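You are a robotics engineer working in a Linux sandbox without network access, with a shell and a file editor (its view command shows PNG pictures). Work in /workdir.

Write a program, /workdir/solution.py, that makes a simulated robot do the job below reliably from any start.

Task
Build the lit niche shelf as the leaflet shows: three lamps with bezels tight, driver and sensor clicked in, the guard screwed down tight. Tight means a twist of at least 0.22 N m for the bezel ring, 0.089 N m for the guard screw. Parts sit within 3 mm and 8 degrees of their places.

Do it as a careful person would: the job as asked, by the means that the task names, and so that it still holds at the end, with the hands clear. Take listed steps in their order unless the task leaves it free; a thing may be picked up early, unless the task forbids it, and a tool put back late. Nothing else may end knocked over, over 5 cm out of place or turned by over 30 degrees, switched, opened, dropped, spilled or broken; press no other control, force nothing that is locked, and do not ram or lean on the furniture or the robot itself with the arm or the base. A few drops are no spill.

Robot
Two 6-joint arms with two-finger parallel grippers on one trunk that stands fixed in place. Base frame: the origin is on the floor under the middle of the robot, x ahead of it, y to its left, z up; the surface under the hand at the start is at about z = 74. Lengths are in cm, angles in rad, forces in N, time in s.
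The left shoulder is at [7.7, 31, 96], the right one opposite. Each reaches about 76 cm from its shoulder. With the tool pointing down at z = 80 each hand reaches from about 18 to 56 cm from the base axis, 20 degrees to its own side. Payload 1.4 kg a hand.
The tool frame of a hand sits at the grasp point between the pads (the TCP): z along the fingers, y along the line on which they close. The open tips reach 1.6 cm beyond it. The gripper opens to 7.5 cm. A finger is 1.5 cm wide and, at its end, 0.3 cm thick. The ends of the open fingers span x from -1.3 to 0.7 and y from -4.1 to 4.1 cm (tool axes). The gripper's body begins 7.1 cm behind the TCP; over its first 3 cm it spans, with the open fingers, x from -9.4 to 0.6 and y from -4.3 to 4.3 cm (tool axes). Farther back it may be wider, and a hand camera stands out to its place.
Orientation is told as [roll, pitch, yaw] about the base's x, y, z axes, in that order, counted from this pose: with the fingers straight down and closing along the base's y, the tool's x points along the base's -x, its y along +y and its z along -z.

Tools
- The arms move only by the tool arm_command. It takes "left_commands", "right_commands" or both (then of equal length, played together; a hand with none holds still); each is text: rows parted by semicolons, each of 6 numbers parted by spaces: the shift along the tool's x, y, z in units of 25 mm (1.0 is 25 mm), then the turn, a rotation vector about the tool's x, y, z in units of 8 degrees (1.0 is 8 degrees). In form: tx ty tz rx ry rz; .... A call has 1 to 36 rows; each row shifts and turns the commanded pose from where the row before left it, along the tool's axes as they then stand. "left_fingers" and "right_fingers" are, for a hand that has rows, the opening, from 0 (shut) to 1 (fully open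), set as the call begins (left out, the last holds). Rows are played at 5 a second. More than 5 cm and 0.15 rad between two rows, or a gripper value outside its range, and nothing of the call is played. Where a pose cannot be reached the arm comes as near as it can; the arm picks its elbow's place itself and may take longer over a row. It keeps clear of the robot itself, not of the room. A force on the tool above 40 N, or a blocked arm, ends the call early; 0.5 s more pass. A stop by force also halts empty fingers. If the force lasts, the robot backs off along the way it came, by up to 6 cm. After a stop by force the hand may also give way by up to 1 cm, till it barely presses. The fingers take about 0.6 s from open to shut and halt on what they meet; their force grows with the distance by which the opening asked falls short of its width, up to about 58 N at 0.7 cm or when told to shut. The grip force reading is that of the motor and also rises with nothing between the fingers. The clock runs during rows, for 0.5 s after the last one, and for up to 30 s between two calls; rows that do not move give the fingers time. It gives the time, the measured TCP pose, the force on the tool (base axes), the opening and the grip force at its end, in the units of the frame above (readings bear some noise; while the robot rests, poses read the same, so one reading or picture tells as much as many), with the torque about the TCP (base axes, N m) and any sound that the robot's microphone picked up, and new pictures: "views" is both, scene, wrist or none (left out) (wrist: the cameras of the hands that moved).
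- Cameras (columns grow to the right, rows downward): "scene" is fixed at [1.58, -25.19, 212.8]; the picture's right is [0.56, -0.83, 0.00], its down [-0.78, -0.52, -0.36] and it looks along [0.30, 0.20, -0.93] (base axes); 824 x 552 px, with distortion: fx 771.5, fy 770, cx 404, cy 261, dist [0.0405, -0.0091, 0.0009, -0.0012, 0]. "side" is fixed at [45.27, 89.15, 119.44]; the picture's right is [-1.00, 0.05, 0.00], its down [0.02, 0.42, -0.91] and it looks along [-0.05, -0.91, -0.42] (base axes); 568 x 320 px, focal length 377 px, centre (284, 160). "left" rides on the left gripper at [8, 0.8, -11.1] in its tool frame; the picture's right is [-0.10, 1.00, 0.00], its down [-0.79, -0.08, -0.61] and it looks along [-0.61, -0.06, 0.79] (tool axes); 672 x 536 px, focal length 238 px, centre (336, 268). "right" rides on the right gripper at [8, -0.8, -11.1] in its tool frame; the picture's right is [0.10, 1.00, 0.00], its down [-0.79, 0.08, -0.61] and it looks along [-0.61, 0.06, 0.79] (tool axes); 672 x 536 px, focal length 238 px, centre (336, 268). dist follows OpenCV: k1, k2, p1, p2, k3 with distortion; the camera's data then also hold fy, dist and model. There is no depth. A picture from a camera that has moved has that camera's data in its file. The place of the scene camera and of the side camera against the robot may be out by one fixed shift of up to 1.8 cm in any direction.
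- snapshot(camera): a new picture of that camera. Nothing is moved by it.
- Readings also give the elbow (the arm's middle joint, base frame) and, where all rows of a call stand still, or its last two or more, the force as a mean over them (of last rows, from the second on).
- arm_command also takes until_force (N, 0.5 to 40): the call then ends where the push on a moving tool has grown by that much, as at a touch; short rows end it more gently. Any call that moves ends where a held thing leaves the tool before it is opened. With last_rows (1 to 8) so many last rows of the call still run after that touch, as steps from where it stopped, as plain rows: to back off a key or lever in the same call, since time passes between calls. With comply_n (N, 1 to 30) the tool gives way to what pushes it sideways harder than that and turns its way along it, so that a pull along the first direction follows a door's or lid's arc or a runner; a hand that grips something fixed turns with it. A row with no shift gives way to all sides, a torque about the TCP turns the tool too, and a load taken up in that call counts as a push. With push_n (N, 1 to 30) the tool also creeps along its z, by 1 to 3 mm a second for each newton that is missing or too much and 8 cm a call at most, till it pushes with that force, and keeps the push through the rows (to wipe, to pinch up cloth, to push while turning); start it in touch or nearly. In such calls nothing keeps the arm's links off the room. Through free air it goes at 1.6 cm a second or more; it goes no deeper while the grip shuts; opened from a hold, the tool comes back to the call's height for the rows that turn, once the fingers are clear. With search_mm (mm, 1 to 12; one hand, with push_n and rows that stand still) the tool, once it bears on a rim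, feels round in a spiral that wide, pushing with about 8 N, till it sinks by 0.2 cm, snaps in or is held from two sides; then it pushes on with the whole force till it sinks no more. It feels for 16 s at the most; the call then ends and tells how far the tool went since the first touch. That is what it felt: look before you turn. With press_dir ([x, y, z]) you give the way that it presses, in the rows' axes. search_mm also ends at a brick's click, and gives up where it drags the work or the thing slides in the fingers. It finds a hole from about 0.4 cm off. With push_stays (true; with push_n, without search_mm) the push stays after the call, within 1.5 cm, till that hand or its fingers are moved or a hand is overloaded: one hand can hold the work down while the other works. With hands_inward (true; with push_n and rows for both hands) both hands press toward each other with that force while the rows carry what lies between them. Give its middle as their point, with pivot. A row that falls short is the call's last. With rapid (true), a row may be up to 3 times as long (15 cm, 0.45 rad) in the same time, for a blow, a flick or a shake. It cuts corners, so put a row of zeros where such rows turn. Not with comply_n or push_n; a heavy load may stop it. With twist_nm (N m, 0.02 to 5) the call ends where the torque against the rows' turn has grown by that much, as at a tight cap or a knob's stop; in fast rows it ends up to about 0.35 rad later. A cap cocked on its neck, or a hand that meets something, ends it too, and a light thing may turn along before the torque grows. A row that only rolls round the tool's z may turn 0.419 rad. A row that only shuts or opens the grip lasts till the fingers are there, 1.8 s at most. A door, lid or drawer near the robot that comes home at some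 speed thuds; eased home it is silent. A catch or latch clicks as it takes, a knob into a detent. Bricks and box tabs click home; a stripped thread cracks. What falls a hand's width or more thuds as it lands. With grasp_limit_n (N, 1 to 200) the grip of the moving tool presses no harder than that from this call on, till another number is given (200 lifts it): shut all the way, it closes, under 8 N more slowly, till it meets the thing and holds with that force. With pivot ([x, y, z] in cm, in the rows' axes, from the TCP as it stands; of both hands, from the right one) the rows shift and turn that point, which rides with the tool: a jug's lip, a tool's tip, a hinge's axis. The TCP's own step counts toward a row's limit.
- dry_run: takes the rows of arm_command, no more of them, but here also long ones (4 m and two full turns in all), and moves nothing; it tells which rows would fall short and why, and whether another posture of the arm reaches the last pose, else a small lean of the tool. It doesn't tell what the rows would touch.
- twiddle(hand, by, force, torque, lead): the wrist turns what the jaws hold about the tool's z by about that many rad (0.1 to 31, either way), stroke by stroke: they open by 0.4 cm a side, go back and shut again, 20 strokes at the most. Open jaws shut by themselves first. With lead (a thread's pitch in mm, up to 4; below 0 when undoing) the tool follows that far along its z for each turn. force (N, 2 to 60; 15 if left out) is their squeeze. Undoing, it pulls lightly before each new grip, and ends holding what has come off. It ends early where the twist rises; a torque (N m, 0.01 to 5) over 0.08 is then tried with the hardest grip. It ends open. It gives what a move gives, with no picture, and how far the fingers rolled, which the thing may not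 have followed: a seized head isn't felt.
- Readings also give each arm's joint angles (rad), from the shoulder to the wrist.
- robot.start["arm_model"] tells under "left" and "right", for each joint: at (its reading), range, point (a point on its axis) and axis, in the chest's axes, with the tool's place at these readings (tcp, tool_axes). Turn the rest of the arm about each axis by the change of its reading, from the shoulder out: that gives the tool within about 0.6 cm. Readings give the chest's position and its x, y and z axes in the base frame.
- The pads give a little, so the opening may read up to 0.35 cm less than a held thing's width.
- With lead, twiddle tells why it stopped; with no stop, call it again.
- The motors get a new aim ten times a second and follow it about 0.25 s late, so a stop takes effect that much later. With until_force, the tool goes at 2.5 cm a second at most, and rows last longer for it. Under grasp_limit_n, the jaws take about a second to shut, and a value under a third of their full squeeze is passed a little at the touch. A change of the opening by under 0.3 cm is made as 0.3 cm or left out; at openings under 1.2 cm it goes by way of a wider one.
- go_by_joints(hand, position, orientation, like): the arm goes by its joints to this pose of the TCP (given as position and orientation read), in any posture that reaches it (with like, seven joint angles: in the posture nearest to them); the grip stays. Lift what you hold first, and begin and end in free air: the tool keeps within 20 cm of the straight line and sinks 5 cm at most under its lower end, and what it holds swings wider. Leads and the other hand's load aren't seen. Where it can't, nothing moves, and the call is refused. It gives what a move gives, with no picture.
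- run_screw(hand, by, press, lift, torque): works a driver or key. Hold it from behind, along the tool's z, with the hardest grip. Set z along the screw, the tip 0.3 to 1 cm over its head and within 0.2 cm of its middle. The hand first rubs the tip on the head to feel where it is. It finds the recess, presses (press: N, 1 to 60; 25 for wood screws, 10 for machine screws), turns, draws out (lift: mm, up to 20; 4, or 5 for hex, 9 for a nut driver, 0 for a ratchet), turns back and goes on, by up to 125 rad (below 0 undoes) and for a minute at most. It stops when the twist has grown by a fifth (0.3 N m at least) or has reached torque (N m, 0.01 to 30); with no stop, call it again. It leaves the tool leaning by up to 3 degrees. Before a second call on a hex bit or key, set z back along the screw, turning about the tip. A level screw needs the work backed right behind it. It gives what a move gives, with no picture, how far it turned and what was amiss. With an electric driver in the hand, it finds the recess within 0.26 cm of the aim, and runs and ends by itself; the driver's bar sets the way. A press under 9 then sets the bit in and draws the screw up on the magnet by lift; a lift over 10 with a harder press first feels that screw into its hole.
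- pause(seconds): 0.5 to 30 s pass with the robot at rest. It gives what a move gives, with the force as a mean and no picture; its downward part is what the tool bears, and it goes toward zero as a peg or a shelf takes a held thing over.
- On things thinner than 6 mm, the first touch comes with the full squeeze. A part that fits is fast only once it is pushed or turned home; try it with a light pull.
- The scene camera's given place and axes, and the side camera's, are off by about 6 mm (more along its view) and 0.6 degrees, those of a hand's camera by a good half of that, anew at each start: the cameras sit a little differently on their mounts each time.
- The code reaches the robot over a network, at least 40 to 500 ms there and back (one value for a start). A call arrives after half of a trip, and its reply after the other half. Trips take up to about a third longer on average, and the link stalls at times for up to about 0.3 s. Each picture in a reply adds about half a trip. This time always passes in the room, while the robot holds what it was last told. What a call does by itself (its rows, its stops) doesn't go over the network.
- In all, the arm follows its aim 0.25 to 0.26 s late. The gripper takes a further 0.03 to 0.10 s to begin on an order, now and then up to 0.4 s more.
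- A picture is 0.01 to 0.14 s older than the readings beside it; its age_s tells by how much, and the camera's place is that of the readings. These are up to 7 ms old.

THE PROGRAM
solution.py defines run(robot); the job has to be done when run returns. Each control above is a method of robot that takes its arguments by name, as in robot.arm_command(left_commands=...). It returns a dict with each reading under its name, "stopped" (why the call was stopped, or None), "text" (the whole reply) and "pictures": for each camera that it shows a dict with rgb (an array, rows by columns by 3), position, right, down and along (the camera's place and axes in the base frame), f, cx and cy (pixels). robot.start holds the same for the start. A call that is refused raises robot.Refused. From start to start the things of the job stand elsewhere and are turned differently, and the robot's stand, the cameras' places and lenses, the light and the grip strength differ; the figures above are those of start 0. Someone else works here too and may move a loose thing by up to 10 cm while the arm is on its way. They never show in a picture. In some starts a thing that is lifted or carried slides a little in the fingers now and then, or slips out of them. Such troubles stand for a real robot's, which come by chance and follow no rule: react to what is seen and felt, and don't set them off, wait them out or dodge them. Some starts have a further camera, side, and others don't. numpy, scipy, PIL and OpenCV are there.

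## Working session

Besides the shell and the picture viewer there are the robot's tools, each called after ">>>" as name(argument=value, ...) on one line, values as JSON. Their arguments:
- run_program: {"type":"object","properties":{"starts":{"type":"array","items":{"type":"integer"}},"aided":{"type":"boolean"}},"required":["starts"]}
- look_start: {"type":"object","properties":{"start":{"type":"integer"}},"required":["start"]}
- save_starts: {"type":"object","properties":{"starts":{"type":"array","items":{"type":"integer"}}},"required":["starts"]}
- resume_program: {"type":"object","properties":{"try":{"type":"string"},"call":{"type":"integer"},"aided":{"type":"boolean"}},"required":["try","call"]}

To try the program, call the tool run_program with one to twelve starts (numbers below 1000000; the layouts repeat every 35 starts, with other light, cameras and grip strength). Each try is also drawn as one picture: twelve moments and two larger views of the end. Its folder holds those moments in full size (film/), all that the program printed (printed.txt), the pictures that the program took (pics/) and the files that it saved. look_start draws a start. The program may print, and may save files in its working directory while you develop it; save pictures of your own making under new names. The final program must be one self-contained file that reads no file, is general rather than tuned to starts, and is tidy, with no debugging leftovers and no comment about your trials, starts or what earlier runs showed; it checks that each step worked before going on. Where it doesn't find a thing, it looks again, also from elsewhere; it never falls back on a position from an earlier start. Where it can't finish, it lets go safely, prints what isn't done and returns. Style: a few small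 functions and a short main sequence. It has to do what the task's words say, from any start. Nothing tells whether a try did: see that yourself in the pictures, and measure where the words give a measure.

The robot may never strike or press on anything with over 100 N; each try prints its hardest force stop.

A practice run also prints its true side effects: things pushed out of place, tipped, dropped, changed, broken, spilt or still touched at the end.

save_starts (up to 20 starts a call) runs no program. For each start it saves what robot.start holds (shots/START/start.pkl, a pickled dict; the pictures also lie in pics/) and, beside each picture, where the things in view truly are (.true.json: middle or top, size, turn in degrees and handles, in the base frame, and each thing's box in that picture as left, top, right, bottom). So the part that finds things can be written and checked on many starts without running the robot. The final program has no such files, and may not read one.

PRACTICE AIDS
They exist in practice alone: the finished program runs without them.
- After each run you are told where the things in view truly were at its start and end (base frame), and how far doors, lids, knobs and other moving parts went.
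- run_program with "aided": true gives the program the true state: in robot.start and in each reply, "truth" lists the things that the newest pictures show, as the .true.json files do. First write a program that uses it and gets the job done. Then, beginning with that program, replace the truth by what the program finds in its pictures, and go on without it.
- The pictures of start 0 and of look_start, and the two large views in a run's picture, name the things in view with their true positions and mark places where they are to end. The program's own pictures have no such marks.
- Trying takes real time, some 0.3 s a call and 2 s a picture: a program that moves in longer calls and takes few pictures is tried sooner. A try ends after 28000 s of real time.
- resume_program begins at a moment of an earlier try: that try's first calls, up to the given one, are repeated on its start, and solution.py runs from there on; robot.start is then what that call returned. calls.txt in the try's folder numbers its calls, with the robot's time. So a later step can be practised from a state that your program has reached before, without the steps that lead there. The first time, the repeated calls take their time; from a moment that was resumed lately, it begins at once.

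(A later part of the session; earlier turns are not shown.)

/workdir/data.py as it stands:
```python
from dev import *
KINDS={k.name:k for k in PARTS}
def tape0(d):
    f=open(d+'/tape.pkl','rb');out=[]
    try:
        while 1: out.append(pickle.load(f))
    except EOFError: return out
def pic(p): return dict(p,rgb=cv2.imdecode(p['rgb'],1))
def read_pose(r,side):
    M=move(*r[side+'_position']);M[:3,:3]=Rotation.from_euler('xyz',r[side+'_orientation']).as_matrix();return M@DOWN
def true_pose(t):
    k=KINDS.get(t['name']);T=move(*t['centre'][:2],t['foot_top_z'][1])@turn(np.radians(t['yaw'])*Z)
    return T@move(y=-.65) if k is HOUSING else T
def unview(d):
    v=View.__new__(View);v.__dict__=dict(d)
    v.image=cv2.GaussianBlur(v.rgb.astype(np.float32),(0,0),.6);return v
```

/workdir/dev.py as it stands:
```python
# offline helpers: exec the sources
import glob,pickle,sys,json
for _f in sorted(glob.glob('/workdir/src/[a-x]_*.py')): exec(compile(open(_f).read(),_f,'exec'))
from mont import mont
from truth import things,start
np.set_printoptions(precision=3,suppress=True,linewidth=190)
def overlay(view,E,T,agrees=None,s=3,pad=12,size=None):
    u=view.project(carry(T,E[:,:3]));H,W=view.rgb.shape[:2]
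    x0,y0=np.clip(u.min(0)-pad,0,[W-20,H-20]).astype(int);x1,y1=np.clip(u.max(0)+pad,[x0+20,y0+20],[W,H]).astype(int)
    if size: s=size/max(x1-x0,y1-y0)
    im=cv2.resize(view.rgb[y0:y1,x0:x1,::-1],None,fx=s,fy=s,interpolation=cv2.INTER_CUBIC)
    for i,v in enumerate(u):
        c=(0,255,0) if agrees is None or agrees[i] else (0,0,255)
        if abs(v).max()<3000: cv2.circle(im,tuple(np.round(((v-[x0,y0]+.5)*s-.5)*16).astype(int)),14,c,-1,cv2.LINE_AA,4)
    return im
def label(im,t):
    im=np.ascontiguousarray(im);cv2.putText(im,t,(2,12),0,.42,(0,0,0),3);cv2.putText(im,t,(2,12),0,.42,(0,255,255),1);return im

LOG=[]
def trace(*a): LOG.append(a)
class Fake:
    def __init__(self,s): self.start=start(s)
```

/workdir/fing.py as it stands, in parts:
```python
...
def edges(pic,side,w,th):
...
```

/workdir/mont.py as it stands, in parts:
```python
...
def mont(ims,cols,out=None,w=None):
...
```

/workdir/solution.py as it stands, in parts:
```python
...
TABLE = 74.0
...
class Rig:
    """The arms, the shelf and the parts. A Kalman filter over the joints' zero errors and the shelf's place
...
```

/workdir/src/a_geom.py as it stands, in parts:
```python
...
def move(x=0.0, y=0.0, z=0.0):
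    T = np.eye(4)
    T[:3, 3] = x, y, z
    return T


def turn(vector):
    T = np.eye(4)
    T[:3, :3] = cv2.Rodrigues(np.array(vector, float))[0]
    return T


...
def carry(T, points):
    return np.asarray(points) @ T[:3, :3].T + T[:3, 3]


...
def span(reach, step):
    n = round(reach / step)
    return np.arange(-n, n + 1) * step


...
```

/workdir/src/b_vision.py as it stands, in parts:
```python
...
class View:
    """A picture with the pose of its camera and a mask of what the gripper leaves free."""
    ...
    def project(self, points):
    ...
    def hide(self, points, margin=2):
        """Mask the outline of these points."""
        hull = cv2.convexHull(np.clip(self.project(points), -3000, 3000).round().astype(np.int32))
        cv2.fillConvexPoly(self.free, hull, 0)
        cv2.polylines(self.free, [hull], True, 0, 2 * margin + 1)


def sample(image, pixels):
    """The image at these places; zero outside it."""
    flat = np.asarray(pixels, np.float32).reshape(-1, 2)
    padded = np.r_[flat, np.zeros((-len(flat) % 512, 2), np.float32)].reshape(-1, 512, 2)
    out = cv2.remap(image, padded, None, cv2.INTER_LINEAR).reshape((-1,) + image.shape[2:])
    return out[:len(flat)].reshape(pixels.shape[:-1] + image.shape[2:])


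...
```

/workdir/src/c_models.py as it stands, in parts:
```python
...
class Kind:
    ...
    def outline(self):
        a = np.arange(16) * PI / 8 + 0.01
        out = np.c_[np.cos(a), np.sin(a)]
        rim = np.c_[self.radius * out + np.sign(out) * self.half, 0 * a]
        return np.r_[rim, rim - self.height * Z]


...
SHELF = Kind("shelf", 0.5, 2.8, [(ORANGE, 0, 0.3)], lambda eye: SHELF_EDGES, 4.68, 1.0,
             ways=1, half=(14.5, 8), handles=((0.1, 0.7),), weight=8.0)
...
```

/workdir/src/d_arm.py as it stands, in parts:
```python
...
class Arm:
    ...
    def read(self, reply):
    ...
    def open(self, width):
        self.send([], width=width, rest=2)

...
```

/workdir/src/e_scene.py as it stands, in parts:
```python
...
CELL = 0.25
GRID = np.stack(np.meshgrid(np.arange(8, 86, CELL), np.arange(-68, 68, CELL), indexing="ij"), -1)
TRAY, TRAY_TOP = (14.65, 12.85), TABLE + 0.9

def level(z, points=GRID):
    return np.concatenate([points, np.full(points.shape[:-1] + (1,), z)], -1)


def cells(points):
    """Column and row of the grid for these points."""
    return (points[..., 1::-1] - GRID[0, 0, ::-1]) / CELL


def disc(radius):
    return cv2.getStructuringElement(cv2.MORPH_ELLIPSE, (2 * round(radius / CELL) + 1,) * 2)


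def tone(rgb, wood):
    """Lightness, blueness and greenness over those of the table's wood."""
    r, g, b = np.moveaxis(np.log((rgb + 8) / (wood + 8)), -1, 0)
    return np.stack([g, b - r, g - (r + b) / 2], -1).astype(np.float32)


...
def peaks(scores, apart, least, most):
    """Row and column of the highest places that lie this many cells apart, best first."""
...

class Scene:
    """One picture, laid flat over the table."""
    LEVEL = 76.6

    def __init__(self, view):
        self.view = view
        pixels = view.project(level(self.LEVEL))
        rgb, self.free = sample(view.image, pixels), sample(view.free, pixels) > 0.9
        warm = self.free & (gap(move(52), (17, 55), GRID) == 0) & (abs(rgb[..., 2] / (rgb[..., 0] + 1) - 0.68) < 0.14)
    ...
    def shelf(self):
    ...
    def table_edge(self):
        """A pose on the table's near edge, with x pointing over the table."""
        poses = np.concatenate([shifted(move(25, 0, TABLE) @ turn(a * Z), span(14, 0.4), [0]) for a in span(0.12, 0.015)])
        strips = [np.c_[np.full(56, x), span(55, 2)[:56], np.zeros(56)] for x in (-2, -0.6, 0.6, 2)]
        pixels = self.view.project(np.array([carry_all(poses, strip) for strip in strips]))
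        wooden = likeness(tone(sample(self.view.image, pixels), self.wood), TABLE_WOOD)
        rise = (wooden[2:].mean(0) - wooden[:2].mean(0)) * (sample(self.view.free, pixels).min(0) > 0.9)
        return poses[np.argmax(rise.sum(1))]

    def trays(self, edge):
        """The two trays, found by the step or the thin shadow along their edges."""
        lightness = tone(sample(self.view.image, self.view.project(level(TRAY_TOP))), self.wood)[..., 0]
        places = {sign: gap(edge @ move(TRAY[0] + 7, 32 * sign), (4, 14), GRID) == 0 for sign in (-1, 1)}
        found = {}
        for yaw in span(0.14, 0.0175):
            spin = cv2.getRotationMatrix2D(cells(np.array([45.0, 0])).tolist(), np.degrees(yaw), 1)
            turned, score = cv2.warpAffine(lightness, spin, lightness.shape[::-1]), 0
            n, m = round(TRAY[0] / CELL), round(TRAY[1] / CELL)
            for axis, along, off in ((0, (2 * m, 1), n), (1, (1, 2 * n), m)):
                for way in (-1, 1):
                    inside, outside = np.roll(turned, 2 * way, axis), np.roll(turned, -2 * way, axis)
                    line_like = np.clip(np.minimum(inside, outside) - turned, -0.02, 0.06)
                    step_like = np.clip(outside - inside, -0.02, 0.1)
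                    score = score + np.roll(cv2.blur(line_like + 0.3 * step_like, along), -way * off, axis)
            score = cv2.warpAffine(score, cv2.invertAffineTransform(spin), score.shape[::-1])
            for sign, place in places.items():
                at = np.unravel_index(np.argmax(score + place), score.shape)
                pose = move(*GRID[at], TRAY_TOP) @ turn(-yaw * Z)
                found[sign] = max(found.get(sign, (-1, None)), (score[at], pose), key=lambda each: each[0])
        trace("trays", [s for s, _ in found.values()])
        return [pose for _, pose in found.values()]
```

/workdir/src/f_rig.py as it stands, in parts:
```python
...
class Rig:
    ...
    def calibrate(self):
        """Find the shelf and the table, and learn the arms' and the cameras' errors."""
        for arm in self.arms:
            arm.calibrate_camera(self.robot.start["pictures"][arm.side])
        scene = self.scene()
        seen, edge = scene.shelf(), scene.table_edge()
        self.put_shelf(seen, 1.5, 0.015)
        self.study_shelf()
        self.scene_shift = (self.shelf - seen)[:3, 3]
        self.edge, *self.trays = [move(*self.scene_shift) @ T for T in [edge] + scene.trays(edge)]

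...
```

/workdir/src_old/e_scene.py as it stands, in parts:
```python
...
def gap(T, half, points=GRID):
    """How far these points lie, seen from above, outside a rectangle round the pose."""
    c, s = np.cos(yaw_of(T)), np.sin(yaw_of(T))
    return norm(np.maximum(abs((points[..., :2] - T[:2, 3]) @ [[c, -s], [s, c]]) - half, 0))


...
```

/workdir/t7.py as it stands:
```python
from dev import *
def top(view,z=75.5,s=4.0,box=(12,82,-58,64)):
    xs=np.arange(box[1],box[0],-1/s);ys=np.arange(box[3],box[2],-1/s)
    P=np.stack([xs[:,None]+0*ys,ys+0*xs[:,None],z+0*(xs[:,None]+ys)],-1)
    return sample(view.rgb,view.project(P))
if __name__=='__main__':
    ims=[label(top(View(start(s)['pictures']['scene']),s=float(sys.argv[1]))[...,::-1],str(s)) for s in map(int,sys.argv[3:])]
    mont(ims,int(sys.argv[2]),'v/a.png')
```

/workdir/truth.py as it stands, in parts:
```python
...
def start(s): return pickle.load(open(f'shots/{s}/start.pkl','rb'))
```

View /workdir/start0/pics/000_scene.png

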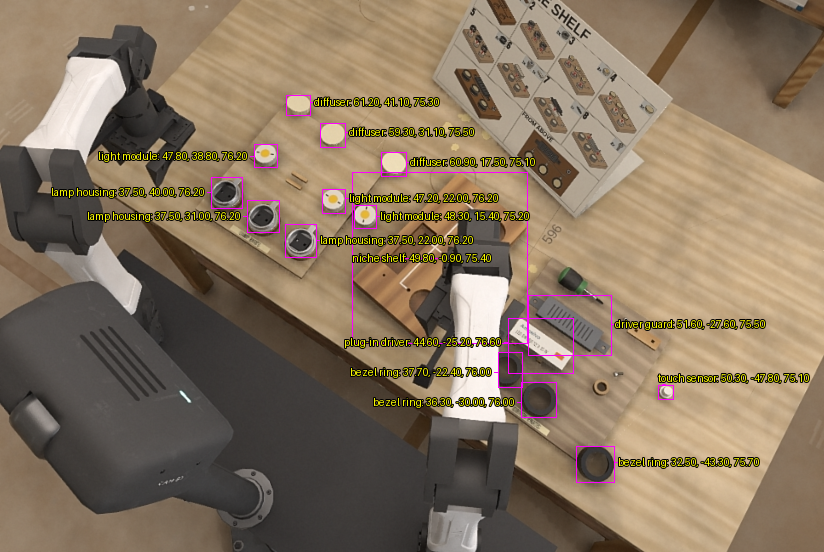

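```bash
cd /workdir && cat x9base.py x9.py x10.py | head -220; cat x8.py | head -80
```

```text
def raw(arm,rows='0 0 0 0 0 0;0 0 0 0 0 0',**o):
    t=arm.reply['time_s'];arm.read(arm.robot.arm_command(**{arm.side+'_commands':rows},**o));trace('send',arm);say('raw',o,'took',arm.reply['time_s']-t)
def aim_at(arm,T):
    true=inverse(T,arm.sign);return true-arm.slack(true)+arm.lag.mean(0)
def spiral(arm,G,r,n=30,turns=4,twist=0):
    t=np.arange(1,n+1)/n;rad=r*np.minimum(t*1.15+.25,1)
    arm.send([aim_at(arm,move(a*np.cos(2*PI*turns*k),a*np.sin(2*PI*turns*k))@G@turn(twist*np.sin(2*PI*2.5*k)*Z)) for a,k in zip(rad,t)]+[aim_at(arm,G)])
def first(robot):
    rig=setup(robot);QUIET.update(['learn','settle']);L,R=rig.arms;st=robot.start
    drag(rig,R,[-7,-1,0]);n='plug-in driver'
    held=pick2(R,n,[34,-20.8],PI/2,5.5,.8,(2.5,0,0))
    held,S=put2(rig,R,held,move(*POCKET)@move(z=1),3.3,n,(5.6,1.9,3.2))
    for f in (10,20,25): R.press([0,0,-f],rest=2);say('press',f,rel(R,held,S),R.force);tell(R,n)
    release(R,n,S,5.5);n='driver guard'
    held=pick2(R,n,[41.2,-25.5],PI/2,5.8,1.0)
    held,S=put2(rig,R,held,move(*POCKET)@move(z=1.3),1.4,n,(8.2,2.2,1.3))
    raw(R,push_n=5,search_mm=5);say(rel(R,held,S),R.force);tell(R,n)
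    G=S@inv(held);R.jump(move(z=2.5)@G);say(rel(R,held,S),(R.aim-R.q)*1000);R.lag=np.outer([-1,1],FRICTION_LAG)
    Gd=G;sink=0;R.straight(move(z=2.2)@Gd);R.send([aim_at(R,move(z=z)@Gd) for z in (1.5,1,.5,sink)]);spiral(R,move(z=sink)@Gd,.3,twist=.02);tell(R,n)
    release(R,n,S,5.8)
    return rig
def ease(arm,G,tries=3,within=.07):
    b=np.zeros(3)
    for k in range(tries):
        a=aim_at(arm,move(*b)@G);arm.send([a+s*FRICTION_LAG for s in (3,-2.6,2.2,-1.8,1.4,-1,0)]);e=(arm.pose-G)[:3,3];say('ease',e)
        if norm(e*[1,1,.6])<within: break
        b=b-e/(k+1.3)
    return b
def shot(arm,name): keep(name,(arm.look().__dict__,arm.pose))
def yawed(arm,c,y0,y1,dz=0):
    n=int(abs(y1-y0)/.13)+2;return [aim_at(arm,hand_at(c+dz*Z,y)) for y in np.linspace(y0,y1,n)[1:]]
def dip(arm,G,b,top=.9,end=0):
    arm.send([aim_at(arm,move(*b)@move(z=z)@G) for z in (top,top,(top+end)/2,end)]);return (arm.pose-G)[:3,3]
def second(rig):
    L,R=rig.arms
    R.grip(2.0);c=np.array([47.0,-37.2,76.25])
    travel(R,hand_at(c+3.3*Z,0));R.straight(hand_at(c+1.25*Z,0));ease(R,hand_at(c+1.25*Z,0));R.grip(0,rest=6,grasp_limit_n=12);say('w',R.width);R.grip(0,rest=3,grasp_limit_n=58);say('w',R.width)
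    held=inv(R.pose)@move(*c);held[1,3]=0;say(held[:3,3])
    R.straight(move(z=4)@R.pose)
    H=carry(rig.shelf,SCREW_HOLES[1]);y=-.5
    travel(R,hand_at(H+4.5*Z,y));v=R.look();f=rig.find_shelf(v,1.2,.03);say(f.count,f.share);rig.learn(R,f.pose)
    H=carry(rig.shelf,SCREW_HOLES[1]);G=hand_at(H+1.31*Z,y)@move(*-held[:3,3]);b=np.zeros(3)
    for k in range(3): e=dip(R,move(z=.55)@G,b);b=b-e/(k+1);say('air',e,b)
    v=R.look();f=rig.find_shelf(v,1.2,.03);say(f.count,f.share,carry(f.pose,SCREW_HOLES[1])-H);keep('s_hover',(v.__dict__,R.pose))
    H=carry(f.pose,SCREW_HOLES[1]);G=hand_at(H+1.31*Z,y)@move(*-held[:3,3])
    e=dip(R,move(z=-.15)@G,b,1.0)-[0,0,.15];say('tap',e,R.force);shot(R,'s_tap')
    return G,b
def rolls(arm,angle,wait=0,width=None,**o):
    n=int(abs(angle)/.41)+1;t=arm.reply['time_s'];q=arm.q
    rows=['0 0 0 0 0 0']*wait+[f'0 0 0 0 0 {angle/n/np.radians(8):.5f}']*n
    if width is not None: o[arm.side+'_fingers']=width/OPEN
    arm.read(arm.robot.arm_command(**{arm.side+'_commands':';'.join(rows)},**o));trace('send',arm)
    arm.aim=inverse(forward(arm.aim,arm.sign)@turn(angle*Z),arm.sign)
    return arm.reply['time_s']-t
def raw(arm,rows='0 0 0 0 0 0;0 0 0 0 0 0',**o):
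    t=arm.reply['time_s'];arm.read(arm.robot.arm_command(**{arm.side+'_commands':rows},**o));trace('send',arm);say('raw',o,'took',arm.reply['time_s']-t)
def aim_at(arm,T):
    true=inverse(T,arm.sign);return true-arm.slack(true)+arm.lag.mean(0)
def spiral(arm,G,r,n=30,turns=4,twist=0):
    t=np.arange(1,n+1)/n;rad=r*np.minimum(t*1.15+.25,1)
    arm.send([aim_at(arm,move(a*np.cos(2*PI*turns*k),a*np.sin(2*PI*turns*k))@G@turn(twist*np.sin(2*PI*2.5*k)*Z)) for a,k in zip(rad,t)]+[aim_at(arm,G)])
def first(robot):
    rig=setup(robot);QUIET.update(['learn','settle']);L,R=rig.arms;st=robot.start
    drag(rig,R,[-7,-1,0]);n='plug-in driver'
    held=pick2(R,n,[34,-20.8],PI/2,5.5,.8,(2.5,0,0))
    held,S=put2(rig,R,held,move(*POCKET)@move(z=1),3.3,n,(5.6,1.9,3.2))
    for f in (10,20,25): R.press([0,0,-f],rest=2);say('press',f,rel(R,held,S),R.force);tell(R,n)
    release(R,n,S,5.5);n='driver guard'
    held=pick2(R,n,[41.2,-25.5],PI/2,5.8,1.0)
    held,S=put2(rig,R,held,move(*POCKET)@move(z=1.3),1.4,n,(8.2,2.2,1.3))
    raw(R,push_n=5,search_mm=5);say(rel(R,held,S),R.force);tell(R,n)
    G=S@inv(held);R.jump(move(z=2.5)@G);say(rel(R,held,S),(R.aim-R.q)*1000);R.lag=np.outer([-1,1],FRICTION_LAG)
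    Gd=G;sink=0;R.straight(move(z=2.2)@Gd);R.send([aim_at(R,move(z=z)@Gd) for z in (1.5,1,.5,sink)]);spiral(R,move(z=sink)@Gd,.3,twist=.02);tell(R,n)
    release(R,n,S,5.8)
    return rig
def ease(arm,G,tries=3,within=.07):
    b=np.zeros(3)
    for k in range(tries):
        a=aim_at(arm,move(*b)@G);arm.send([a+s*FRICTION_LAG for s in (3,-2.6,2.2,-1.8,1.4,-1,0)]);e=(arm.pose-G)[:3,3];say('ease',e)
        if norm(e*[1,1,.6])<within: break
        b=b-e/(k+1.3)
    return b
def shot(arm,name): keep(name,(arm.look().__dict__,arm.pose))
def yawed(arm,c,y0,y1,dz=0):
    n=int(abs(y1-y0)/.13)+2;return [aim_at(arm,hand_at(c+dz*Z,y)) for y in np.linspace(y0,y1,n)[1:]]
def dip(arm,G,b,top=.9,end=0):
    arm.send([aim_at(arm,move(*b)@move(z=z)@G) for z in (top,top,(top+end)/2,end)]);return (arm.pose-G)[:3,3]
def second(rig):
    L,R=rig.arms
    R.grip(2.0);c=np.array([47.0,-37.2,76.25])
    travel(R,hand_at(c+3.3*Z,0));R.straight(hand_at(c+1.25*Z,0));ease(R,hand_at(c+1.25*Z,0));R.grip(0,rest=6,grasp_limit_n=12);say('w',R.width);R.grip(0,rest=3,grasp_limit_n=58);say('w',R.width)
    held=inv(R.pose)@move(*c);held[1,3]=0;say(held[:3,3])
    R.straight(move(z=4)@R.pose)
    H=carry(rig.shelf,SCREW_HOLES[1]);y=-.5
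    travel(R,hand_at(H+4.5*Z,y));v=R.look();f=rig.find_shelf(v,1.2,.03);say(f.count,f.share);rig.learn(R,f.pose)
    H=carry(rig.shelf,SCREW_HOLES[1]);G=hand_at(H+1.31*Z,y)@move(*-held[:3,3]);b=np.zeros(3)
    for k in range(3): e=dip(R,move(z=.55)@G,b);b=b-e/(k+1);say('air',e,b)
    v=R.look();f=rig.find_shelf(v,1.2,.03);say(f.count,f.share,carry(f.pose,SCREW_HOLES[1])-H);keep('s_hover',(v.__dict__,R.pose))
    H=carry(f.pose,SCREW_HOLES[1]);G=hand_at(H+1.31*Z,y)@move(*-held[:3,3])
    e=dip(R,move(z=-.15)@G,b,1.0)-[0,0,.15];say('tap',e,R.force);shot(R,'s_tap')
    return G,b
def rolls(arm,angle,wait=0,width=None,**o):
    n=int(abs(angle)/.41)+1;t=arm.reply['time_s'];q=arm.q
    rows=['0 0 0 0 0 0']*wait+[f'0 0 0 0 0 {angle/n/np.radians(8):.5f}']*n
    if width is not None: o[arm.side+'_fingers']=width/OPEN
    arm.read(arm.robot.arm_command(**{arm.side+'_commands':';'.join(rows)},**o));trace('send',arm)
    arm.aim=inverse(forward(arm.aim,arm.sign)@turn(angle*Z),arm.sign)
    return arm.reply['time_s']-t
def run(robot):
    rig=first(robot);L,R=rig.arms;G,b=second(rig)
    R.grip(1.6);R.straight(move(z=2.5)@R.pose);shot(R,'s_up');park(R)
    H=carry(rig.shelf,SCREW_HOLES[1]);y0=np.radians(5);L.grip(1.5)
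    travel(L,hand_at(H+4.5*Z,-1.5));v=L.look();f=rig.find_shelf(v,1.2,.03);say(f.count,f.share);rig.learn(L,f.pose)
    H=carry(rig.shelf,SCREW_HOLES[1]);L.straight(hand_at(H+3.5*Z,y0));G=hand_at(H+1.8*Z,y0);b=ease(L,move(z=1.5)@G);shot(L,'s_over')
    say(dip(L,G,b,1.5));shot(L,'s_over')
    A=2.8
    for k in range(30):
        t1=rolls(L,A,3 if k else 6,0.,grasp_limit_n=25);g=L.reply['left_grasp_force'];w=L.width
        say(k,t1,'grip',g,w,'lag',(L.aim-L.q)*1000,'tq',L.reply['left_ft_torque'],L.force,L.pose[:3,3]-H)
        tight=abs(L.aim-L.q)[5]>.012
        t2=rolls(L,-A,1,1.5);say('      back',t2,L.width,(L.aim-L.q)*1000,L.pose[:3,3]-H)
        if k%4==3 or tight: shot(L,'s_turn')
def raw(arm,rows='0 0 0 0 0 0;0 0 0 0 0 0',**o):
    t=arm.reply['time_s'];arm.read(arm.robot.arm_command(**{arm.side+'_commands':rows},**o));trace('send',arm);say('raw',o,'took',arm.reply['time_s']-t)
def aim_at(arm,T):
    true=inverse(T,arm.sign);return true-arm.slack(true)+arm.lag.mean(0)
def spiral(arm,G,r,n=30,turns=4,twist=0):
    t=np.arange(1,n+1)/n;rad=r*np.minimum(t*1.15+.25,1)
    arm.send([aim_at(arm,move(a*np.cos(2*PI*turns*k),a*np.sin(2*PI*turns*k))@G@turn(twist*np.sin(2*PI*2.5*k)*Z)) for a,k in zip(rad,t)]+[aim_at(arm,G)])
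def first(robot):
    rig=setup(robot);QUIET.update(['learn','settle']);L,R=rig.arms;st=robot.start
    drag(rig,R,[-7,-1,0]);n='plug-in driver'
    held=pick2(R,n,[34,-20.8],PI/2,5.5,.8,(2.5,0,0))
    held,S=put2(rig,R,held,move(*POCKET)@move(z=1),3.3,n,(5.6,1.9,3.2))
    for f in (10,20,25): R.press([0,0,-f],rest=2);say('press',f,rel(R,held,S),R.force);tell(R,n)
    release(R,n,S,5.5);n='driver guard'
    held=pick2(R,n,[41.2,-25.5],PI/2,5.8,1.0)
    held,S=put2(rig,R,held,move(*POCKET)@move(z=1.3),1.4,n,(8.2,2.2,1.3))
    raw(R,push_n=5,search_mm=5);say(rel(R,held,S),R.force);tell(R,n)
    G=S@inv(held);R.jump(move(z=2.5)@G);say(rel(R,held,S),(R.aim-R.q)*1000);R.lag=np.outer([-1,1],FRICTION_LAG)
    Gd=G;sink=0;R.straight(move(z=2.2)@Gd);R.send([aim_at(R,move(z=z)@Gd) for z in (1.5,1,.5,sink)]);spiral(R,move(z=sink)@Gd,.3,twist=.02);tell(R,n)
    release(R,n,S,5.8)
    return rig
def ease(arm,G,tries=3,within=.07):
    b=np.zeros(3)
    for k in range(tries):
        a=aim_at(arm,move(*b)@G);arm.send([a+s*FRICTION_LAG for s in (3,-2.6,2.2,-1.8,1.4,-1,0)]);e=(arm.pose-G)[:3,3];say('ease',e)
        if norm(e*[1,1,.6])<within: break
        b=b-e/(k+1.3)
    return b
def shot(arm,name): keep(name,(arm.look().__dict__,arm.pose))
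def yawed(arm,c,y0,y1,dz=0):
    n=int(abs(y1-y0)/.13)+2;return [aim_at(arm,hand_at(c+dz*Z,y)) for y in np.linspace(y0,y1,n)[1:]]
def dip(arm,G,b,top=.9,end=0):
    arm.send([aim_at(arm,move(*b)@move(z=z)@G) for z in (top,top,(top+end)/2,end)]);return (arm.pose-G)[:3,3]
def second(rig):
    L,R=rig.arms
    R.grip(2.0);c=np.array([47.0,-37.2,76.25])
    travel(R,hand_at(c+3.3*Z,0));R.straight(hand_at(c+1.25*Z,0));ease(R,hand_at(c+1.25*Z,0));R.grip(0,rest=6,grasp_limit_n=12);say('w',R.width);R.grip(0,rest=3,grasp_limit_n=58);say('w',R.width)
    held=inv(R.pose)@move(*c);held[1,3]=0;say(held[:3,3])
    R.straight(move(z=4)@R.pose)
    H=carry(rig.shelf,SCREW_HOLES[1]);y=-.5
    travel(R,hand_at(H+4.5*Z,y));v=R.look();f=rig.find_shelf(v,1.2,.03);say(f.count,f.share);rig.learn(R,f.pose)
    H=carry(rig.shelf,SCREW_HOLES[1]);G=hand_at(H+1.31*Z,y)@move(*-held[:3,3]);b=np.zeros(3)
    for k in range(3): e=dip(R,move(z=.55)@G,b);b=b-e/(k+1);say('air',e,b)
    v=R.look();f=rig.find_shelf(v,1.2,.03);say(f.count,f.share,carry(f.pose,SCREW_HOLES[1])-H);keep('s_hover',(v.__dict__,R.pose))
    H=carry(f.pose,SCREW_HOLES[1]);G=hand_at(H+1.31*Z,y)@move(*-held[:3,3])
    e=dip(R,move(z=-.15)@G,b,1.0)-[0,0,.15];say('tap',e,R.force);shot(R,'s_tap')
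    return G,b
def rolls(arm,angle,wait=0,width=None,**o):
    n=int(abs(angle)/.41)+1;t=arm.reply['time_s'];q=arm.q
    rows=['0 0 0 0 0 0']*wait+[f'0 0 0 0 0 {angle/n/np.radians(8):.5f}']*n
    if width is not None: o[arm.side+'_fingers']=width/OPEN
    arm.read(arm.robot.arm_command(**{arm.side+'_commands':';'.join(rows)},**o));trace('send',arm)
    arm.aim=inverse(forward(arm.aim,arm.sign)@turn(angle*Z),arm.sign)
    return arm.reply['time_s']-t
def run(robot):
    rig=first(robot);L,R=rig.arms;G,b=second(rig)
    R.grip(1.6);R.straight(move(z=2.5)@R.pose);shot(R,'s_up');park(R)
    H=carry(rig.shelf,SCREW_HOLES[1]);y0=np.radians(5);L.grip(1.5)
    travel(L,hand_at(H+4.5*Z,-1.5));v=L.look();f=rig.find_shelf(v,1.2,.03);say(f.count,f.share);rig.learn(L,f.pose)
    H=carry(rig.shelf,SCREW_HOLES[1]);L.straight(hand_at(H+3.5*Z,y0));G=hand_at(H+1.8*Z,y0);b=ease(L,move(z=1.5)@G);shot(L,'s_over')
    say(dip(L,G,b,1.5));shot(L,'s_over')
    A=2.8
    for k in range(18):
        t1=rolls(L,A,3 if k else 6,0.,grasp_limit_n=25);g=L.reply['left_grasp_force'];w=L.width
        say(k,t1,'grip',g,w,'lag',(L.aim-L.q)*1000,'tq',L.reply['left_ft_torque'],L.force,L.pose[:3,3]-H)
        tight=abs(L.aim-L.q)[5]>.012
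        t2=rolls(L,-A,1,1.5);say('      back',t2,L.width,(L.aim-L.q)*1000,L.pose[:3,3]-H)
        if k%4==3 or tight: shot(L,'s_turn')
    def slow(angle,step,wait=0,rest=0,**o):
        n=int(abs(angle)/step+.5);q=L.q;rows=['0 0 0 0 0 0']*wait+[f'0 0 0 0 0 {angle/n/np.radians(8):.5f}']*n+['0 0 0 0 0 0']*rest
        L.read(robot.arm_command(left_commands=';'.join(rows),**o));trace('send',L);r=L.reply
        say('slow',angle,o,'went',round((L.q-q)[5],3),'tq',r['left_ft_torque'],'grip',r['left_grasp_force'],L.width,r['stopped'],L.pose[:3,3]-H)
    def again():
        L.grip(1.5);L.jump(move(z=2)@hand_at(H+1.8*Z,-.4));dip(L,hand_at(H+1.8*Z,-.4),b,1.5)
    again()
    slow(.4,.05);slow(.4,.05);slow(-.4,.05);slow(-.4,.05)
    for N in (15,25,40,200):
        slow(.3,.05,7,left_fingers=0.,grasp_limit_n=N);slow(.3,.05);slow(.3,.05);slow(.3,.15,rest=3);slow(-1.2,.3,2,left_fingers=.2)
    for tw in (.06,.1,.14,.18,.25):
        slow(1.2,.1,6,left_fingers=0.,grasp_limit_n=45,twist_nm=tw);again()
    shot(L,'s_end')
    for N in (10,15,25,40):
        slow(1.,.3);slow(-.3,.05,7,left_fingers=0.,grasp_limit_n=N);slow(-.3,.05);slow(-.4,.05);L.grip(1.5);shot(L,'s_end')
def raw(arm,rows='0 0 0 0 0 0;0 0 0 0 0 0',**o):
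    t=arm.reply['time_s'];arm.read(arm.robot.arm_command(**{arm.side+'_commands':rows},**o));trace('send',arm);say('raw',o,'took',arm.reply['time_s']-t)
def aim_at(arm,T):
    true=inverse(T,arm.sign);return true-arm.slack(true)+arm.lag.mean(0)
def spiral(arm,G,r,n=30,turns=4,twist=0):
    t=np.arange(1,n+1)/n;rad=r*np.minimum(t*1.15+.25,1)
    arm.send([aim_at(arm,move(a*np.cos(2*PI*turns*k),a*np.sin(2*PI*turns*k))@G@turn(twist*np.sin(2*PI*2.5*k)*Z)) for a,k in zip(rad,t)]+[aim_at(arm,G)])
def run(robot):
    rig=setup(robot);QUIET.update(['learn','settle']);L,R=rig.arms;st=robot.start
    drag(rig,R,[-7,-1,0]);n='plug-in driver'
    held=pick2(R,n,[34,-20.8],PI/2,5.5,.8,(2.5,0,0))
    held,S=put2(rig,R,held,move(*POCKET)@move(z=1),3.3,n,(5.6,1.9,3.2))
    for f in (10,20,25): R.press([0,0,-f],rest=2);say('press',f,rel(R,held,S),R.force);tell(R,n)
    release(R,n,S,5.5);n='driver guard'
    held=pick2(R,n,[41.2,-25.5],PI/2,5.8,1.0)
    held,S=put2(rig,R,held,move(*POCKET)@move(z=1.3),1.4,n,(8.2,2.2,1.3))
    raw(R,push_n=5,search_mm=5);say(rel(R,held,S),R.force);tell(R,n)
    G=S@inv(held);R.jump(move(z=2.5)@G);say(rel(R,held,S),(R.aim-R.q)*1000);R.lag=np.outer([-1,1],FRICTION_LAG)
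    for d,r,sink in (((0,0),.3,0),((.2,0),.3,0),((0,.2),.3,0),((-.2,-.2),.3,0),((.2,.2),.5,0),((-.2,.2),.5,0),((.3,-.3),.5,0),((0,-.3),.5,-.6),((-.3,0),.5,-.6)):
        Gd=S@move(*d)@inv(held);R.straight(move(z=2.2)@Gd);R.send([aim_at(R,move(z=z)@Gd) for z in (1.5,1,.5,sink)]);a=rel(R,held,S)
        spiral(R,move(z=sink)@Gd,r,twist=.02);say(d,r,sink,a,rel(R,held,S),R.force);tell(R,n)
    keep('guard_in',(R.look().__dict__,R.pose,R.pose@held))
    release(R,n,S,5.8)
    R.grip(2.0);c=np.array([47.0,-37.2,76.25])
    travel(R,hand_at(c+3.3*Z,0));keep('screws',(R.look().__dict__,R.pose))
    R.settle(hand_at(c+1.25*Z,0),.1);keep('screws',(R.look().__dict__,R.pose))
```

```bash
cd /workdir && cat t32.py; echo ------; cat t33.py; echo ------; cat t34.py; echo -----; cat kv.py; ls runs | tail -20
```

```text
from data import *
import time
V=pickle.load(open('views.pkl','rb'));ims=[]
def screw_overlay(v,T,t,size=24):
    u=v.project(carry(T,-.4*Z)).astype(int);c=np.pad(v.rgb,((size,size),(size,size),(0,0)))[u[1]:u[1]+2*size,u[0]:u[0]+2*size,::-1];k=60/size
    im=cv2.resize(c,None,fx=k,fy=k,interpolation=cv2.INTER_CUBIC)
    for r,z in ((.4,.15),(.2,1.31)):
        cv2.polylines(im,[((v.project(carry(T,arc(-z*Z,r,Z,16)[:,:3]))-u+size+.5)*k*16).astype(np.int32)],True,(0,255,0),1,cv2.LINE_AA,4)
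    return label(im,t)
if __name__=='__main__':
  for s in V:
    for i,(vd,name,T,side,ap) in enumerate(V[s]['views']):
        if name=='guard screw':
            v=unview(vd);t0=time.time();g=span(2.4,.1)
            opts=[(shifted(T@R,g,g),1.31) for R in on_side(SCREW,np.arange(24)*PI/12)]+[(shifted(raised(T,.9),g,g),.85)]
            sc,P=search_screw([v],opts);ims.append((sc,screw_overlay(v,P,f'{s}/{i} {sc:.2f}')))
  mont([i for _,i in sorted(ims,key=lambda e:-e[0])],10,'v/a.png');print(time.time()-t0)
------
from data import *
import dev
V=pickle.load(open('views.pkl','rb'))
print({tuple(t['size']) for s in range(35) for t in things(s) if 'screw' in t['name']})
good=[(31,3),(22,1),(22,2),(31,0),(8,1),(24,2),(7,4),(15,2),(3,1),(5,2),(3,3),(13,0),(11,2)]
res=[]
for s,i in good:
    vd,name,T,side,ap=V[s]['views'][i];v=unview(vd);g=span(2.4,.15)
    sc,P=search_screw([v],[(shifted(T@R,g,g),1.4) for R in on_side(SCREW,np.arange(24)*PI/12)]);g=span(.3,.04)
    res.append([search_screw([v],[(shifted(move(*P[:3,3])@turn(a*Z)@move(*-P[:3,3])@P,g,g),L) for a in span(.15,.075)])[0] for L in (1.2,1.31,1.4,1.5,1.6,1.7)])
print(np.mean(res,0),np.argmax(res,1))
# sensor
S=[(s,unview(vd),T) for s in V for vd,n,T,*_ in V[s]['views'] if n=='touch sensor' and s not in(7,20,22)]
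P=[search_part(v,SENSOR,T).pose for s,v,T in S]
for r,z,d in ((1.09,0,.4),(1.03,0,.37),(1.0,0,.37),(1.03,-.05,.37),(1.03,.05,.37),(1.03,0,.35),(1.03,0,.39)):
    E=np.vstack([arc([0,0,z],r,-PALER,28),arc([0,0,.03],d,LIGHTER,16)]);o=[]
    for (s,v,T),p in zip(S,P):
        t=[t for t in things(s) if t['name']=='touch sensor'][0];G=levelled(p);G[:3,3]=on_level(v,p[:3,3],t['foot_top_z'][1])
        f=Fit([v],lambda e:E,G,[.5]*3+[.006,.006,1e-4],(3,2,2));f2=Fit([v],lambda e:E,G,[.5]*3+[.2,.2,1e-4],(3,2,2))
        o.append([f.pose[2,3]-G[2,3],f.score,f2.score,np.degrees(tilt_of(f2.pose))])
    print(r,z,d,np.mean(o,0),np.std(o,0)[0].round(2))
------
# layouts: edge, trays, shelf from the saved scene pictures
from data import *
L={}
for s in range(35):
    rig=Rig(Fake(s));v=View(start(s)['pictures']['scene'])
    for a in rig.arms:
        for p in a.outline(): v.hide(p)
    sc=Scene(v);e=sc.table_edge();tr=sc.trays(e);sh=true_pose([t for t in things(s) if t['name']=='niche shelf'][0])
    L[s]=dict(edge=e,trays=tr,shelf=sh)
    near=[(t['name'][-6:],t['centre'][:2]) for t in things(s) if t['name']!='niche shelf' and abs(t['centre'][1]-(tr[0][1,3]+tr[1][1,3])/2)<19 and t['centre'][0]<max(e[0,3]+7.3,32)+12]
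    print(s,'edge %.0f %.0f'%(e[0,3],np.degrees(yaw_of(e))),'gap %.1f %.1f'%(tr[0][1,3]+12.85,tr[1][1,3]-12.85),'shelf',sh[:2,3].round(),np.degrees(yaw_of(sh)).round(),near)
pickle.dump(L,open('layouts.pkl','wb'))
-----
# view kept pictures: kv.py run pattern out [w]
from dev import *
import os
def load(f):
    d=pickle.load(open(f,'rb'));v=View.__new__(View);v.__dict__=d[0];return (v,)+tuple(d[1:])
if __name__=='__main__':
    fs=[f for p in sys.argv[2].split(',') for f in sorted(glob.glob(f'runs/{sys.argv[1]}*/k*{p}*.pkl'))]
    ims=[]
    x0,y0,x1,y1=map(int,sys.argv[5].split(',')) if len(sys.argv)>5 else (136,20,536,370)
    for f in fs:
        v=load(f)[0];ims.append(label(cv2.resize(v.rgb[y0:y1,x0:x1,::-1],None,fx=int(sys.argv[4])/(x1-x0),fy=int(sys.argv[4])/(x1-x0),interpolation=cv2.INTER_CUBIC),os.path.basename(f)[1:-4]))
    mont(ims,int(sys.argv[3]),'v/a.png')
023_start16
024_start16
025_start16
026_start16
027_start16
028_start16
030_start11
030_start13
030_start15
030_start2
030_start20
030_start22
030_start24
030_start3
030_start31
030_start5
030_start7
030_start8
031_start20
032_start20
```

```bash
cd /workdir && timeout 550 python3 t34.py 2>&1 | cut -c1-200; python3 t7.py 2.6 4 0 2 3 7 14 20 21 23 29 30 32 34
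```

```text
0 edge 25 0 gap -21.4 17.9 shelf [50. -1.] -8.0 []
1 edge 15 0 gap -14.7 22.1 shelf [36.  5.] -86.0 []
2 edge 21 0 gap -13.2 22.1 shelf [43.  0.] -4.0 [('module', [43.2, 23.2])]
3 edge 15 0 gap -18.6 18.1 shelf [43.  2.] -2.0 [('module', [37.2, 18.0]), ('l ring', [26.8, -15.7])]
4 edge 25 0 gap -9.9 30.1 shelf [46.  7.] 13.0 []
5 edge 32 0 gap -18.9 17.1 shelf [58. -4.] -171.0 []
6 edge 30 0 gap -8.7 28.4 shelf [53. 12.] 2.0 []
7 edge 26 -1 gap -10.4 20.1 shelf [45. 13.] 10.0 [('l ring', [36.0, -12.0])]
8 edge 25 0 gap -16.9 18.6 shelf [46. -1.] -89.0 []
9 edge 25 0 gap -7.4 29.9 shelf [49.  6.] -5.0 []
10 edge 27 -1 gap -14.7 22.6 shelf [48.  4.] 165.0 []
11 edge 31 0 gap -18.1 17.1 shelf [56.  0.] 28.0 []
12 edge 29 0 gap -6.7 27.6 shelf [51. 11.] 152.0 []
13 edge 19 1 gap -13.2 23.1 shelf [41.  3.] -160.0 []
14 edge 19 0 gap -12.7 22.9 shelf [42.  3.] -90.0 [('module', [40.2, 23.0])]
15 edge 24 0 gap -18.6 19.1 shelf [53. -4.] 7.0 []
16 edge 14 -1 gap -13.4 25.1 shelf [34.  4.] -88.0 []
17 edge 26 0 gap -12.4 23.4 shelf [54.  5.] 42.0 []
18 edge 15 0 gap -23.6 12.4 shelf [35. -5.] -91.0 []
19 edge 31 0 gap -19.1 15.9 shelf [52.  0.] -156.0 []
20 edge 25 0 gap -8.7 17.9 shelf [48. 10.] 0.0 [('l ring', [36.2, -5.0])]
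21 edge 23 0 gap -9.2 26.9 shelf [50.  8.] 14.0 [('module', [35.5, 24.9])]
22 edge 30 -1 gap -18.9 18.1 shelf [54.  0.] -164.0 []
23 edge 19 0 gap -17.4 19.1 shelf [42. -5.] 9.0 [('ousing', [33.4, 14.4])]
24 edge 28 0 gap -8.4 28.1 shelf [54. 13.] 165.0 []
25 edge 23 -7 gap -18.1 16.4 shelf [48.  2.] -90.0 []
26 edge 25 1 gap -12.9 23.4 shelf [49.  6.] -152.0 []
27 edge 24 0 gap -9.4 26.6 shelf [53.  7.] 3.0 []
28 edge 25 1 gap -12.9 24.6 shelf [50.  6.] 17.0 []
29 edge 18 0 gap -5.4 20.1 shelf [46.  9.] -4.0 [('ousing', [34.3, 25.6]), ('l ring', [33.1, -9.9])]
30 edge 20 0 gap -16.9 11.7 shelf [48. -7.] -171.0 [('ousing', [32.3, 15.3])]
31 edge 25 -1 gap -12.9 23.4 shelf [52.  5.] -173.0 []
32 edge 21 0 gap -12.4 24.1 shelf [45.  4.] 176.0 [('module', [38.3, 20.6])]
33 edge 28 0 gap -18.4 17.4 shelf [48. -3.] 15.0 []
34 edge 30 0 gap -18.4 18.4 shelf [56. -4.] -15.0 [('module', [40.7, 14.3])]
```

View /workdir/v/a.png

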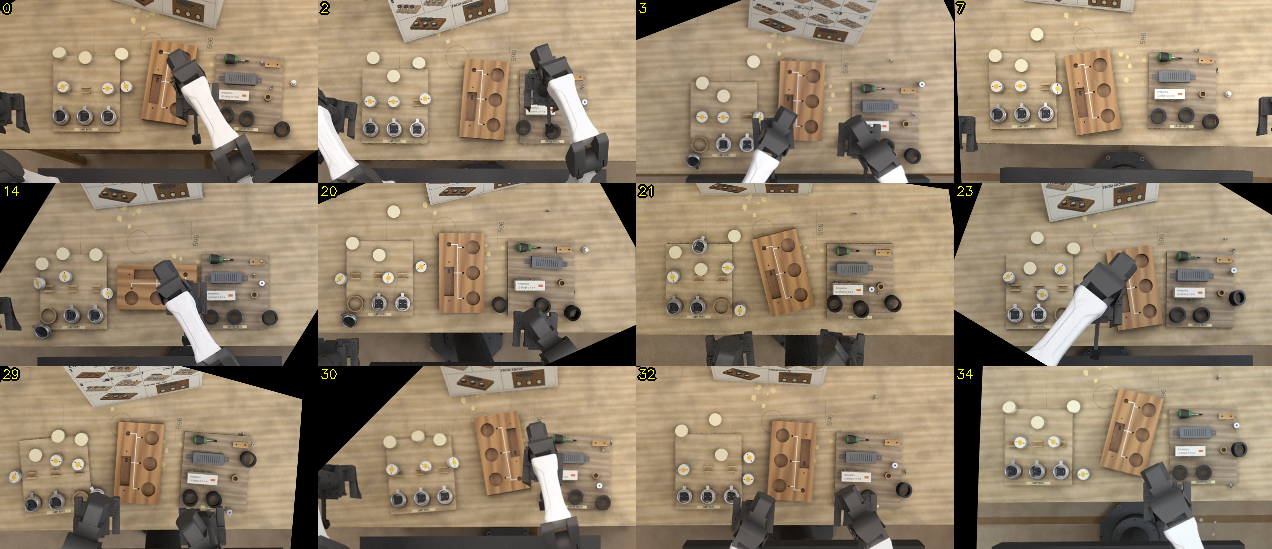

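```bash
cd /workdir && python3 - <<'EOF'
import re
s=open('src/e_scene.py').read()
a=s.index('    def trays(self, edge):')
s=s[:a]+'''    def tray_scores(self, yaw):
        """How well a tray with this turn fits each cell, by the step or the thin shadow along its edges."""
        lightness = tone(sample(self.view.image, self.view.project(level(TRAY_TOP))), self.wood)[..., 0]
        spin = cv2.getRotationMatrix2D(cells(np.array([45.0, 0])).tolist(), -np.degrees(yaw), 1)
        turned, score = cv2.warpAffine(lightness, spin, lightness.shape[::-1]), 0
        n, m = round(TRAY[0] / CELL), round(TRAY[1] / CELL)
        for axis, along, off in ((0, (2 * m, 1), n), (1, (1, 2 * n), m)):
            for way in (-1, 1):
                inside, outside = np.roll(turned, 2 * way, axis), np.roll(turned, -2 * way, axis)
                line_like = np.clip(np.minimum(inside, outside) - turned, -0.02, 0.06)
                step_like = np.clip(outside - inside, -0.02, 0.1)
                score = score + np.roll(cv2.blur(line_like + 0.3 * step_like, along), -way * off, axis)
        return cv2.warpAffine(score, cv2.invertAffineTransform(spin), score.shape[::-1])

    def trays(self, edge):
        """The two trays: the plainer one first, then the other, across the room that they leave for the shelf."""
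        yaws = span(0.14, 0.0175)
        scores = np.array([self.tray_scores(yaw) for yaw in yaws])

        def best(where):
            k, *at = np.unravel_index(np.argmax(scores + where), scores.shape)
            return move(*GRID[tuple(at)], TRAY_TOP) @ turn(yaws[k] * Z)

        first = best((gap(edge @ move(TRAY[0] + 7), (4, 46), GRID) == 0) & (abs(GRID[..., 1]) > 18))
        return [first, best(gap(move(first[0, 3], first[1, 3] - 63 * np.sign(first[1, 3])), (4, 4), GRID) == 0)]
'''
s=s.replace('for a in span(0.12, 0.015)])','for a in span(0.075, 0.015)])')
open('src/e_scene.py','w').write(s)
EOF
cat > t35.py <<'EOF'
from data import *
ims=[]
from t7 import top
for s in map(int,sys.argv[1:]):
    rig=Rig(Fake(s));v=View(start(s)['pictures']['scene'])
    for a in rig.arms:
        for p in a.outline(): v.hide(p)
    sc=Scene(v);e=sc.table_edge();tr=sc.trays(e)
    im=np.ascontiguousarray(top(v,74.9,2.6)[...,::-1])
    px=lambda P:(np.c_[(64-P[:,1]),(82-P[:,0])]*2.6*16).astype(np.int32)
    for T in tr: cv2.polylines(im,[px(carry(T,np.array([[1,1,0],[1,-1,0],[-1,-1,0],[-1,1,0]])*[TRAY[0]+.8,TRAY[1]+.8,0]))],True,(0,255,0),1,cv2.LINE_AA,4)
    cv2.polylines(im,[px(carry(e,[[0,-60,0],[0,60,0]]))],False,(0,0,255),1,cv2.LINE_AA,4)
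    ims.append(label(im,f'{s} gap {abs(tr[0][1,3]-tr[1][1,3])-25.7:.1f}'))
mont(ims,4,'v/a.png')
EOF
time python3 t35.py 0 4 7 16 20 25 29 30 12 15 23 3
```

```text
real	0m7.062s
user	0m7.555s
sys	0m0.531s
```

View /workdir/v/a.png

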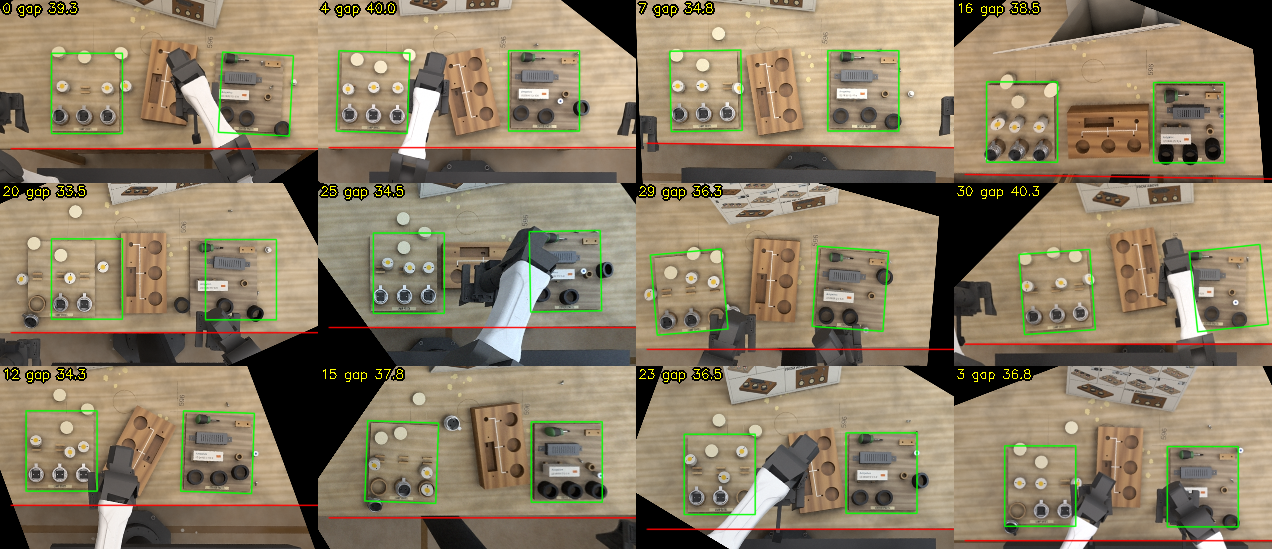

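```bash
cd /workdir && python3 - <<'EOF'
s=open('src/e_scene.py').read()
a=s.index('    def tray_scores(self, yaw):')
s=s[:a]+'''    def trays(self, edge, shelf):
        """The two trays, which stand left and right of the shelf behind the table's edge."""
        pixels, yaws = self.view.project(level(TRAY_TOP)), span(0.14, 0.0175)
        lightness = tone(sample(self.view.image, pixels), self.wood)[..., 0]
        shown = (sample(self.view.free, pixels) > 0.9) & (gap(shelf, SHELF.half, GRID) > 2.0)
        scores = np.array([tray_scores(lightness, cv2.erode(shown.astype(np.uint8), disc(0.5)), yaw) for yaw in yaws])
        best = scores.max(0) + (gap(edge @ move(TRAY[0] + 7), (4, 50), GRID) == 0)
        with_partner = best + np.roll(cv2.dilate(best, np.ones((round(8 / CELL),) * 2)), round(TRAYS_APART / CELL), 1)
        left = peaks(with_partner * (GRID[..., 1] > 10), 1, 0, 1)[0]
        right = peaks(best * (gap(move(*GRID[left]) @ move(y=-TRAYS_APART), (4, 4), GRID) == 0), 1, 0, 1)[0]
        return [move(*GRID[at], TRAY_TOP) @ turn(yaws[np.argmax(scores[:, at[0], at[1]])] * Z) for at in (left, right)]
'''
s=s.replace('''class Scene:''','''def tray_scores(lightness, shown, yaw):
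    """How well a tray with this turn fits each cell, by the step or the thin shadow along its edges."""
    spin = cv2.getRotationMatrix2D(cells(np.array([45.0, 0])).tolist(), -np.degrees(yaw), 1)
    turned, shown = (cv2.warpAffine(image, spin, image.shape[::-1]) for image in (lightness, shown))
    n, m, score = round(TRAY[0] / CELL), round(TRAY[1] / CELL), 0
    for axis, along, off in ((0, (2 * m, 1), n), (1, (1, 2 * n), m)):
        for way in (-1, 1):
            inside, outside = np.roll(turned, 2 * way, axis), np.roll(turned, -2 * way, axis)
            line_like = np.clip(np.minimum(inside, outside) - turned, -0.02, 0.06)
            step_like = np.clip(outside - inside, -0.02, 0.1)
            score = score + np.roll(cv2.blur((line_like + 0.3 * step_like) * shown, along), -way * off, axis)
    return cv2.warpAffine(score, cv2.invertAffineTransform(spin), score.shape[::-1])


class Scene:''')
s=s.replace('TRAY, TRAY_TOP = (14.65, 12.85), TABLE + 0.9','TRAY, TRAY_TOP, TRAYS_APART = (14.65, 12.85), TABLE + 0.9, 63')
open('src/e_scene.py','w').write(s)
s=open('src/f_rig.py').read()
s=s.replace('scene.trays(edge)]','scene.trays(edge, seen)]')
open('src/f_rig.py','w').write(s)
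EOF
sed -i 's/tr=sc.trays(e)/tr=sc.trays(e,true_pose([t for t in things(s) if t["name"]=="niche shelf"][0]))/' t35.py
sed -i "s/^mont(ims,4/print([i for i in G]);mont(ims,6/; s/^ims=\[\]/ims=[];G=[]/; s/top(v,74.9,2.6)/top(v,74.9,1.9)/; s/\*2.6\*16/*1.9*16/" t35.py
time python3 t35.py $(seq 0 34)
```

```text
[]
real	0m11.470s
user	0m11.893s
sys	0m0.936s
```

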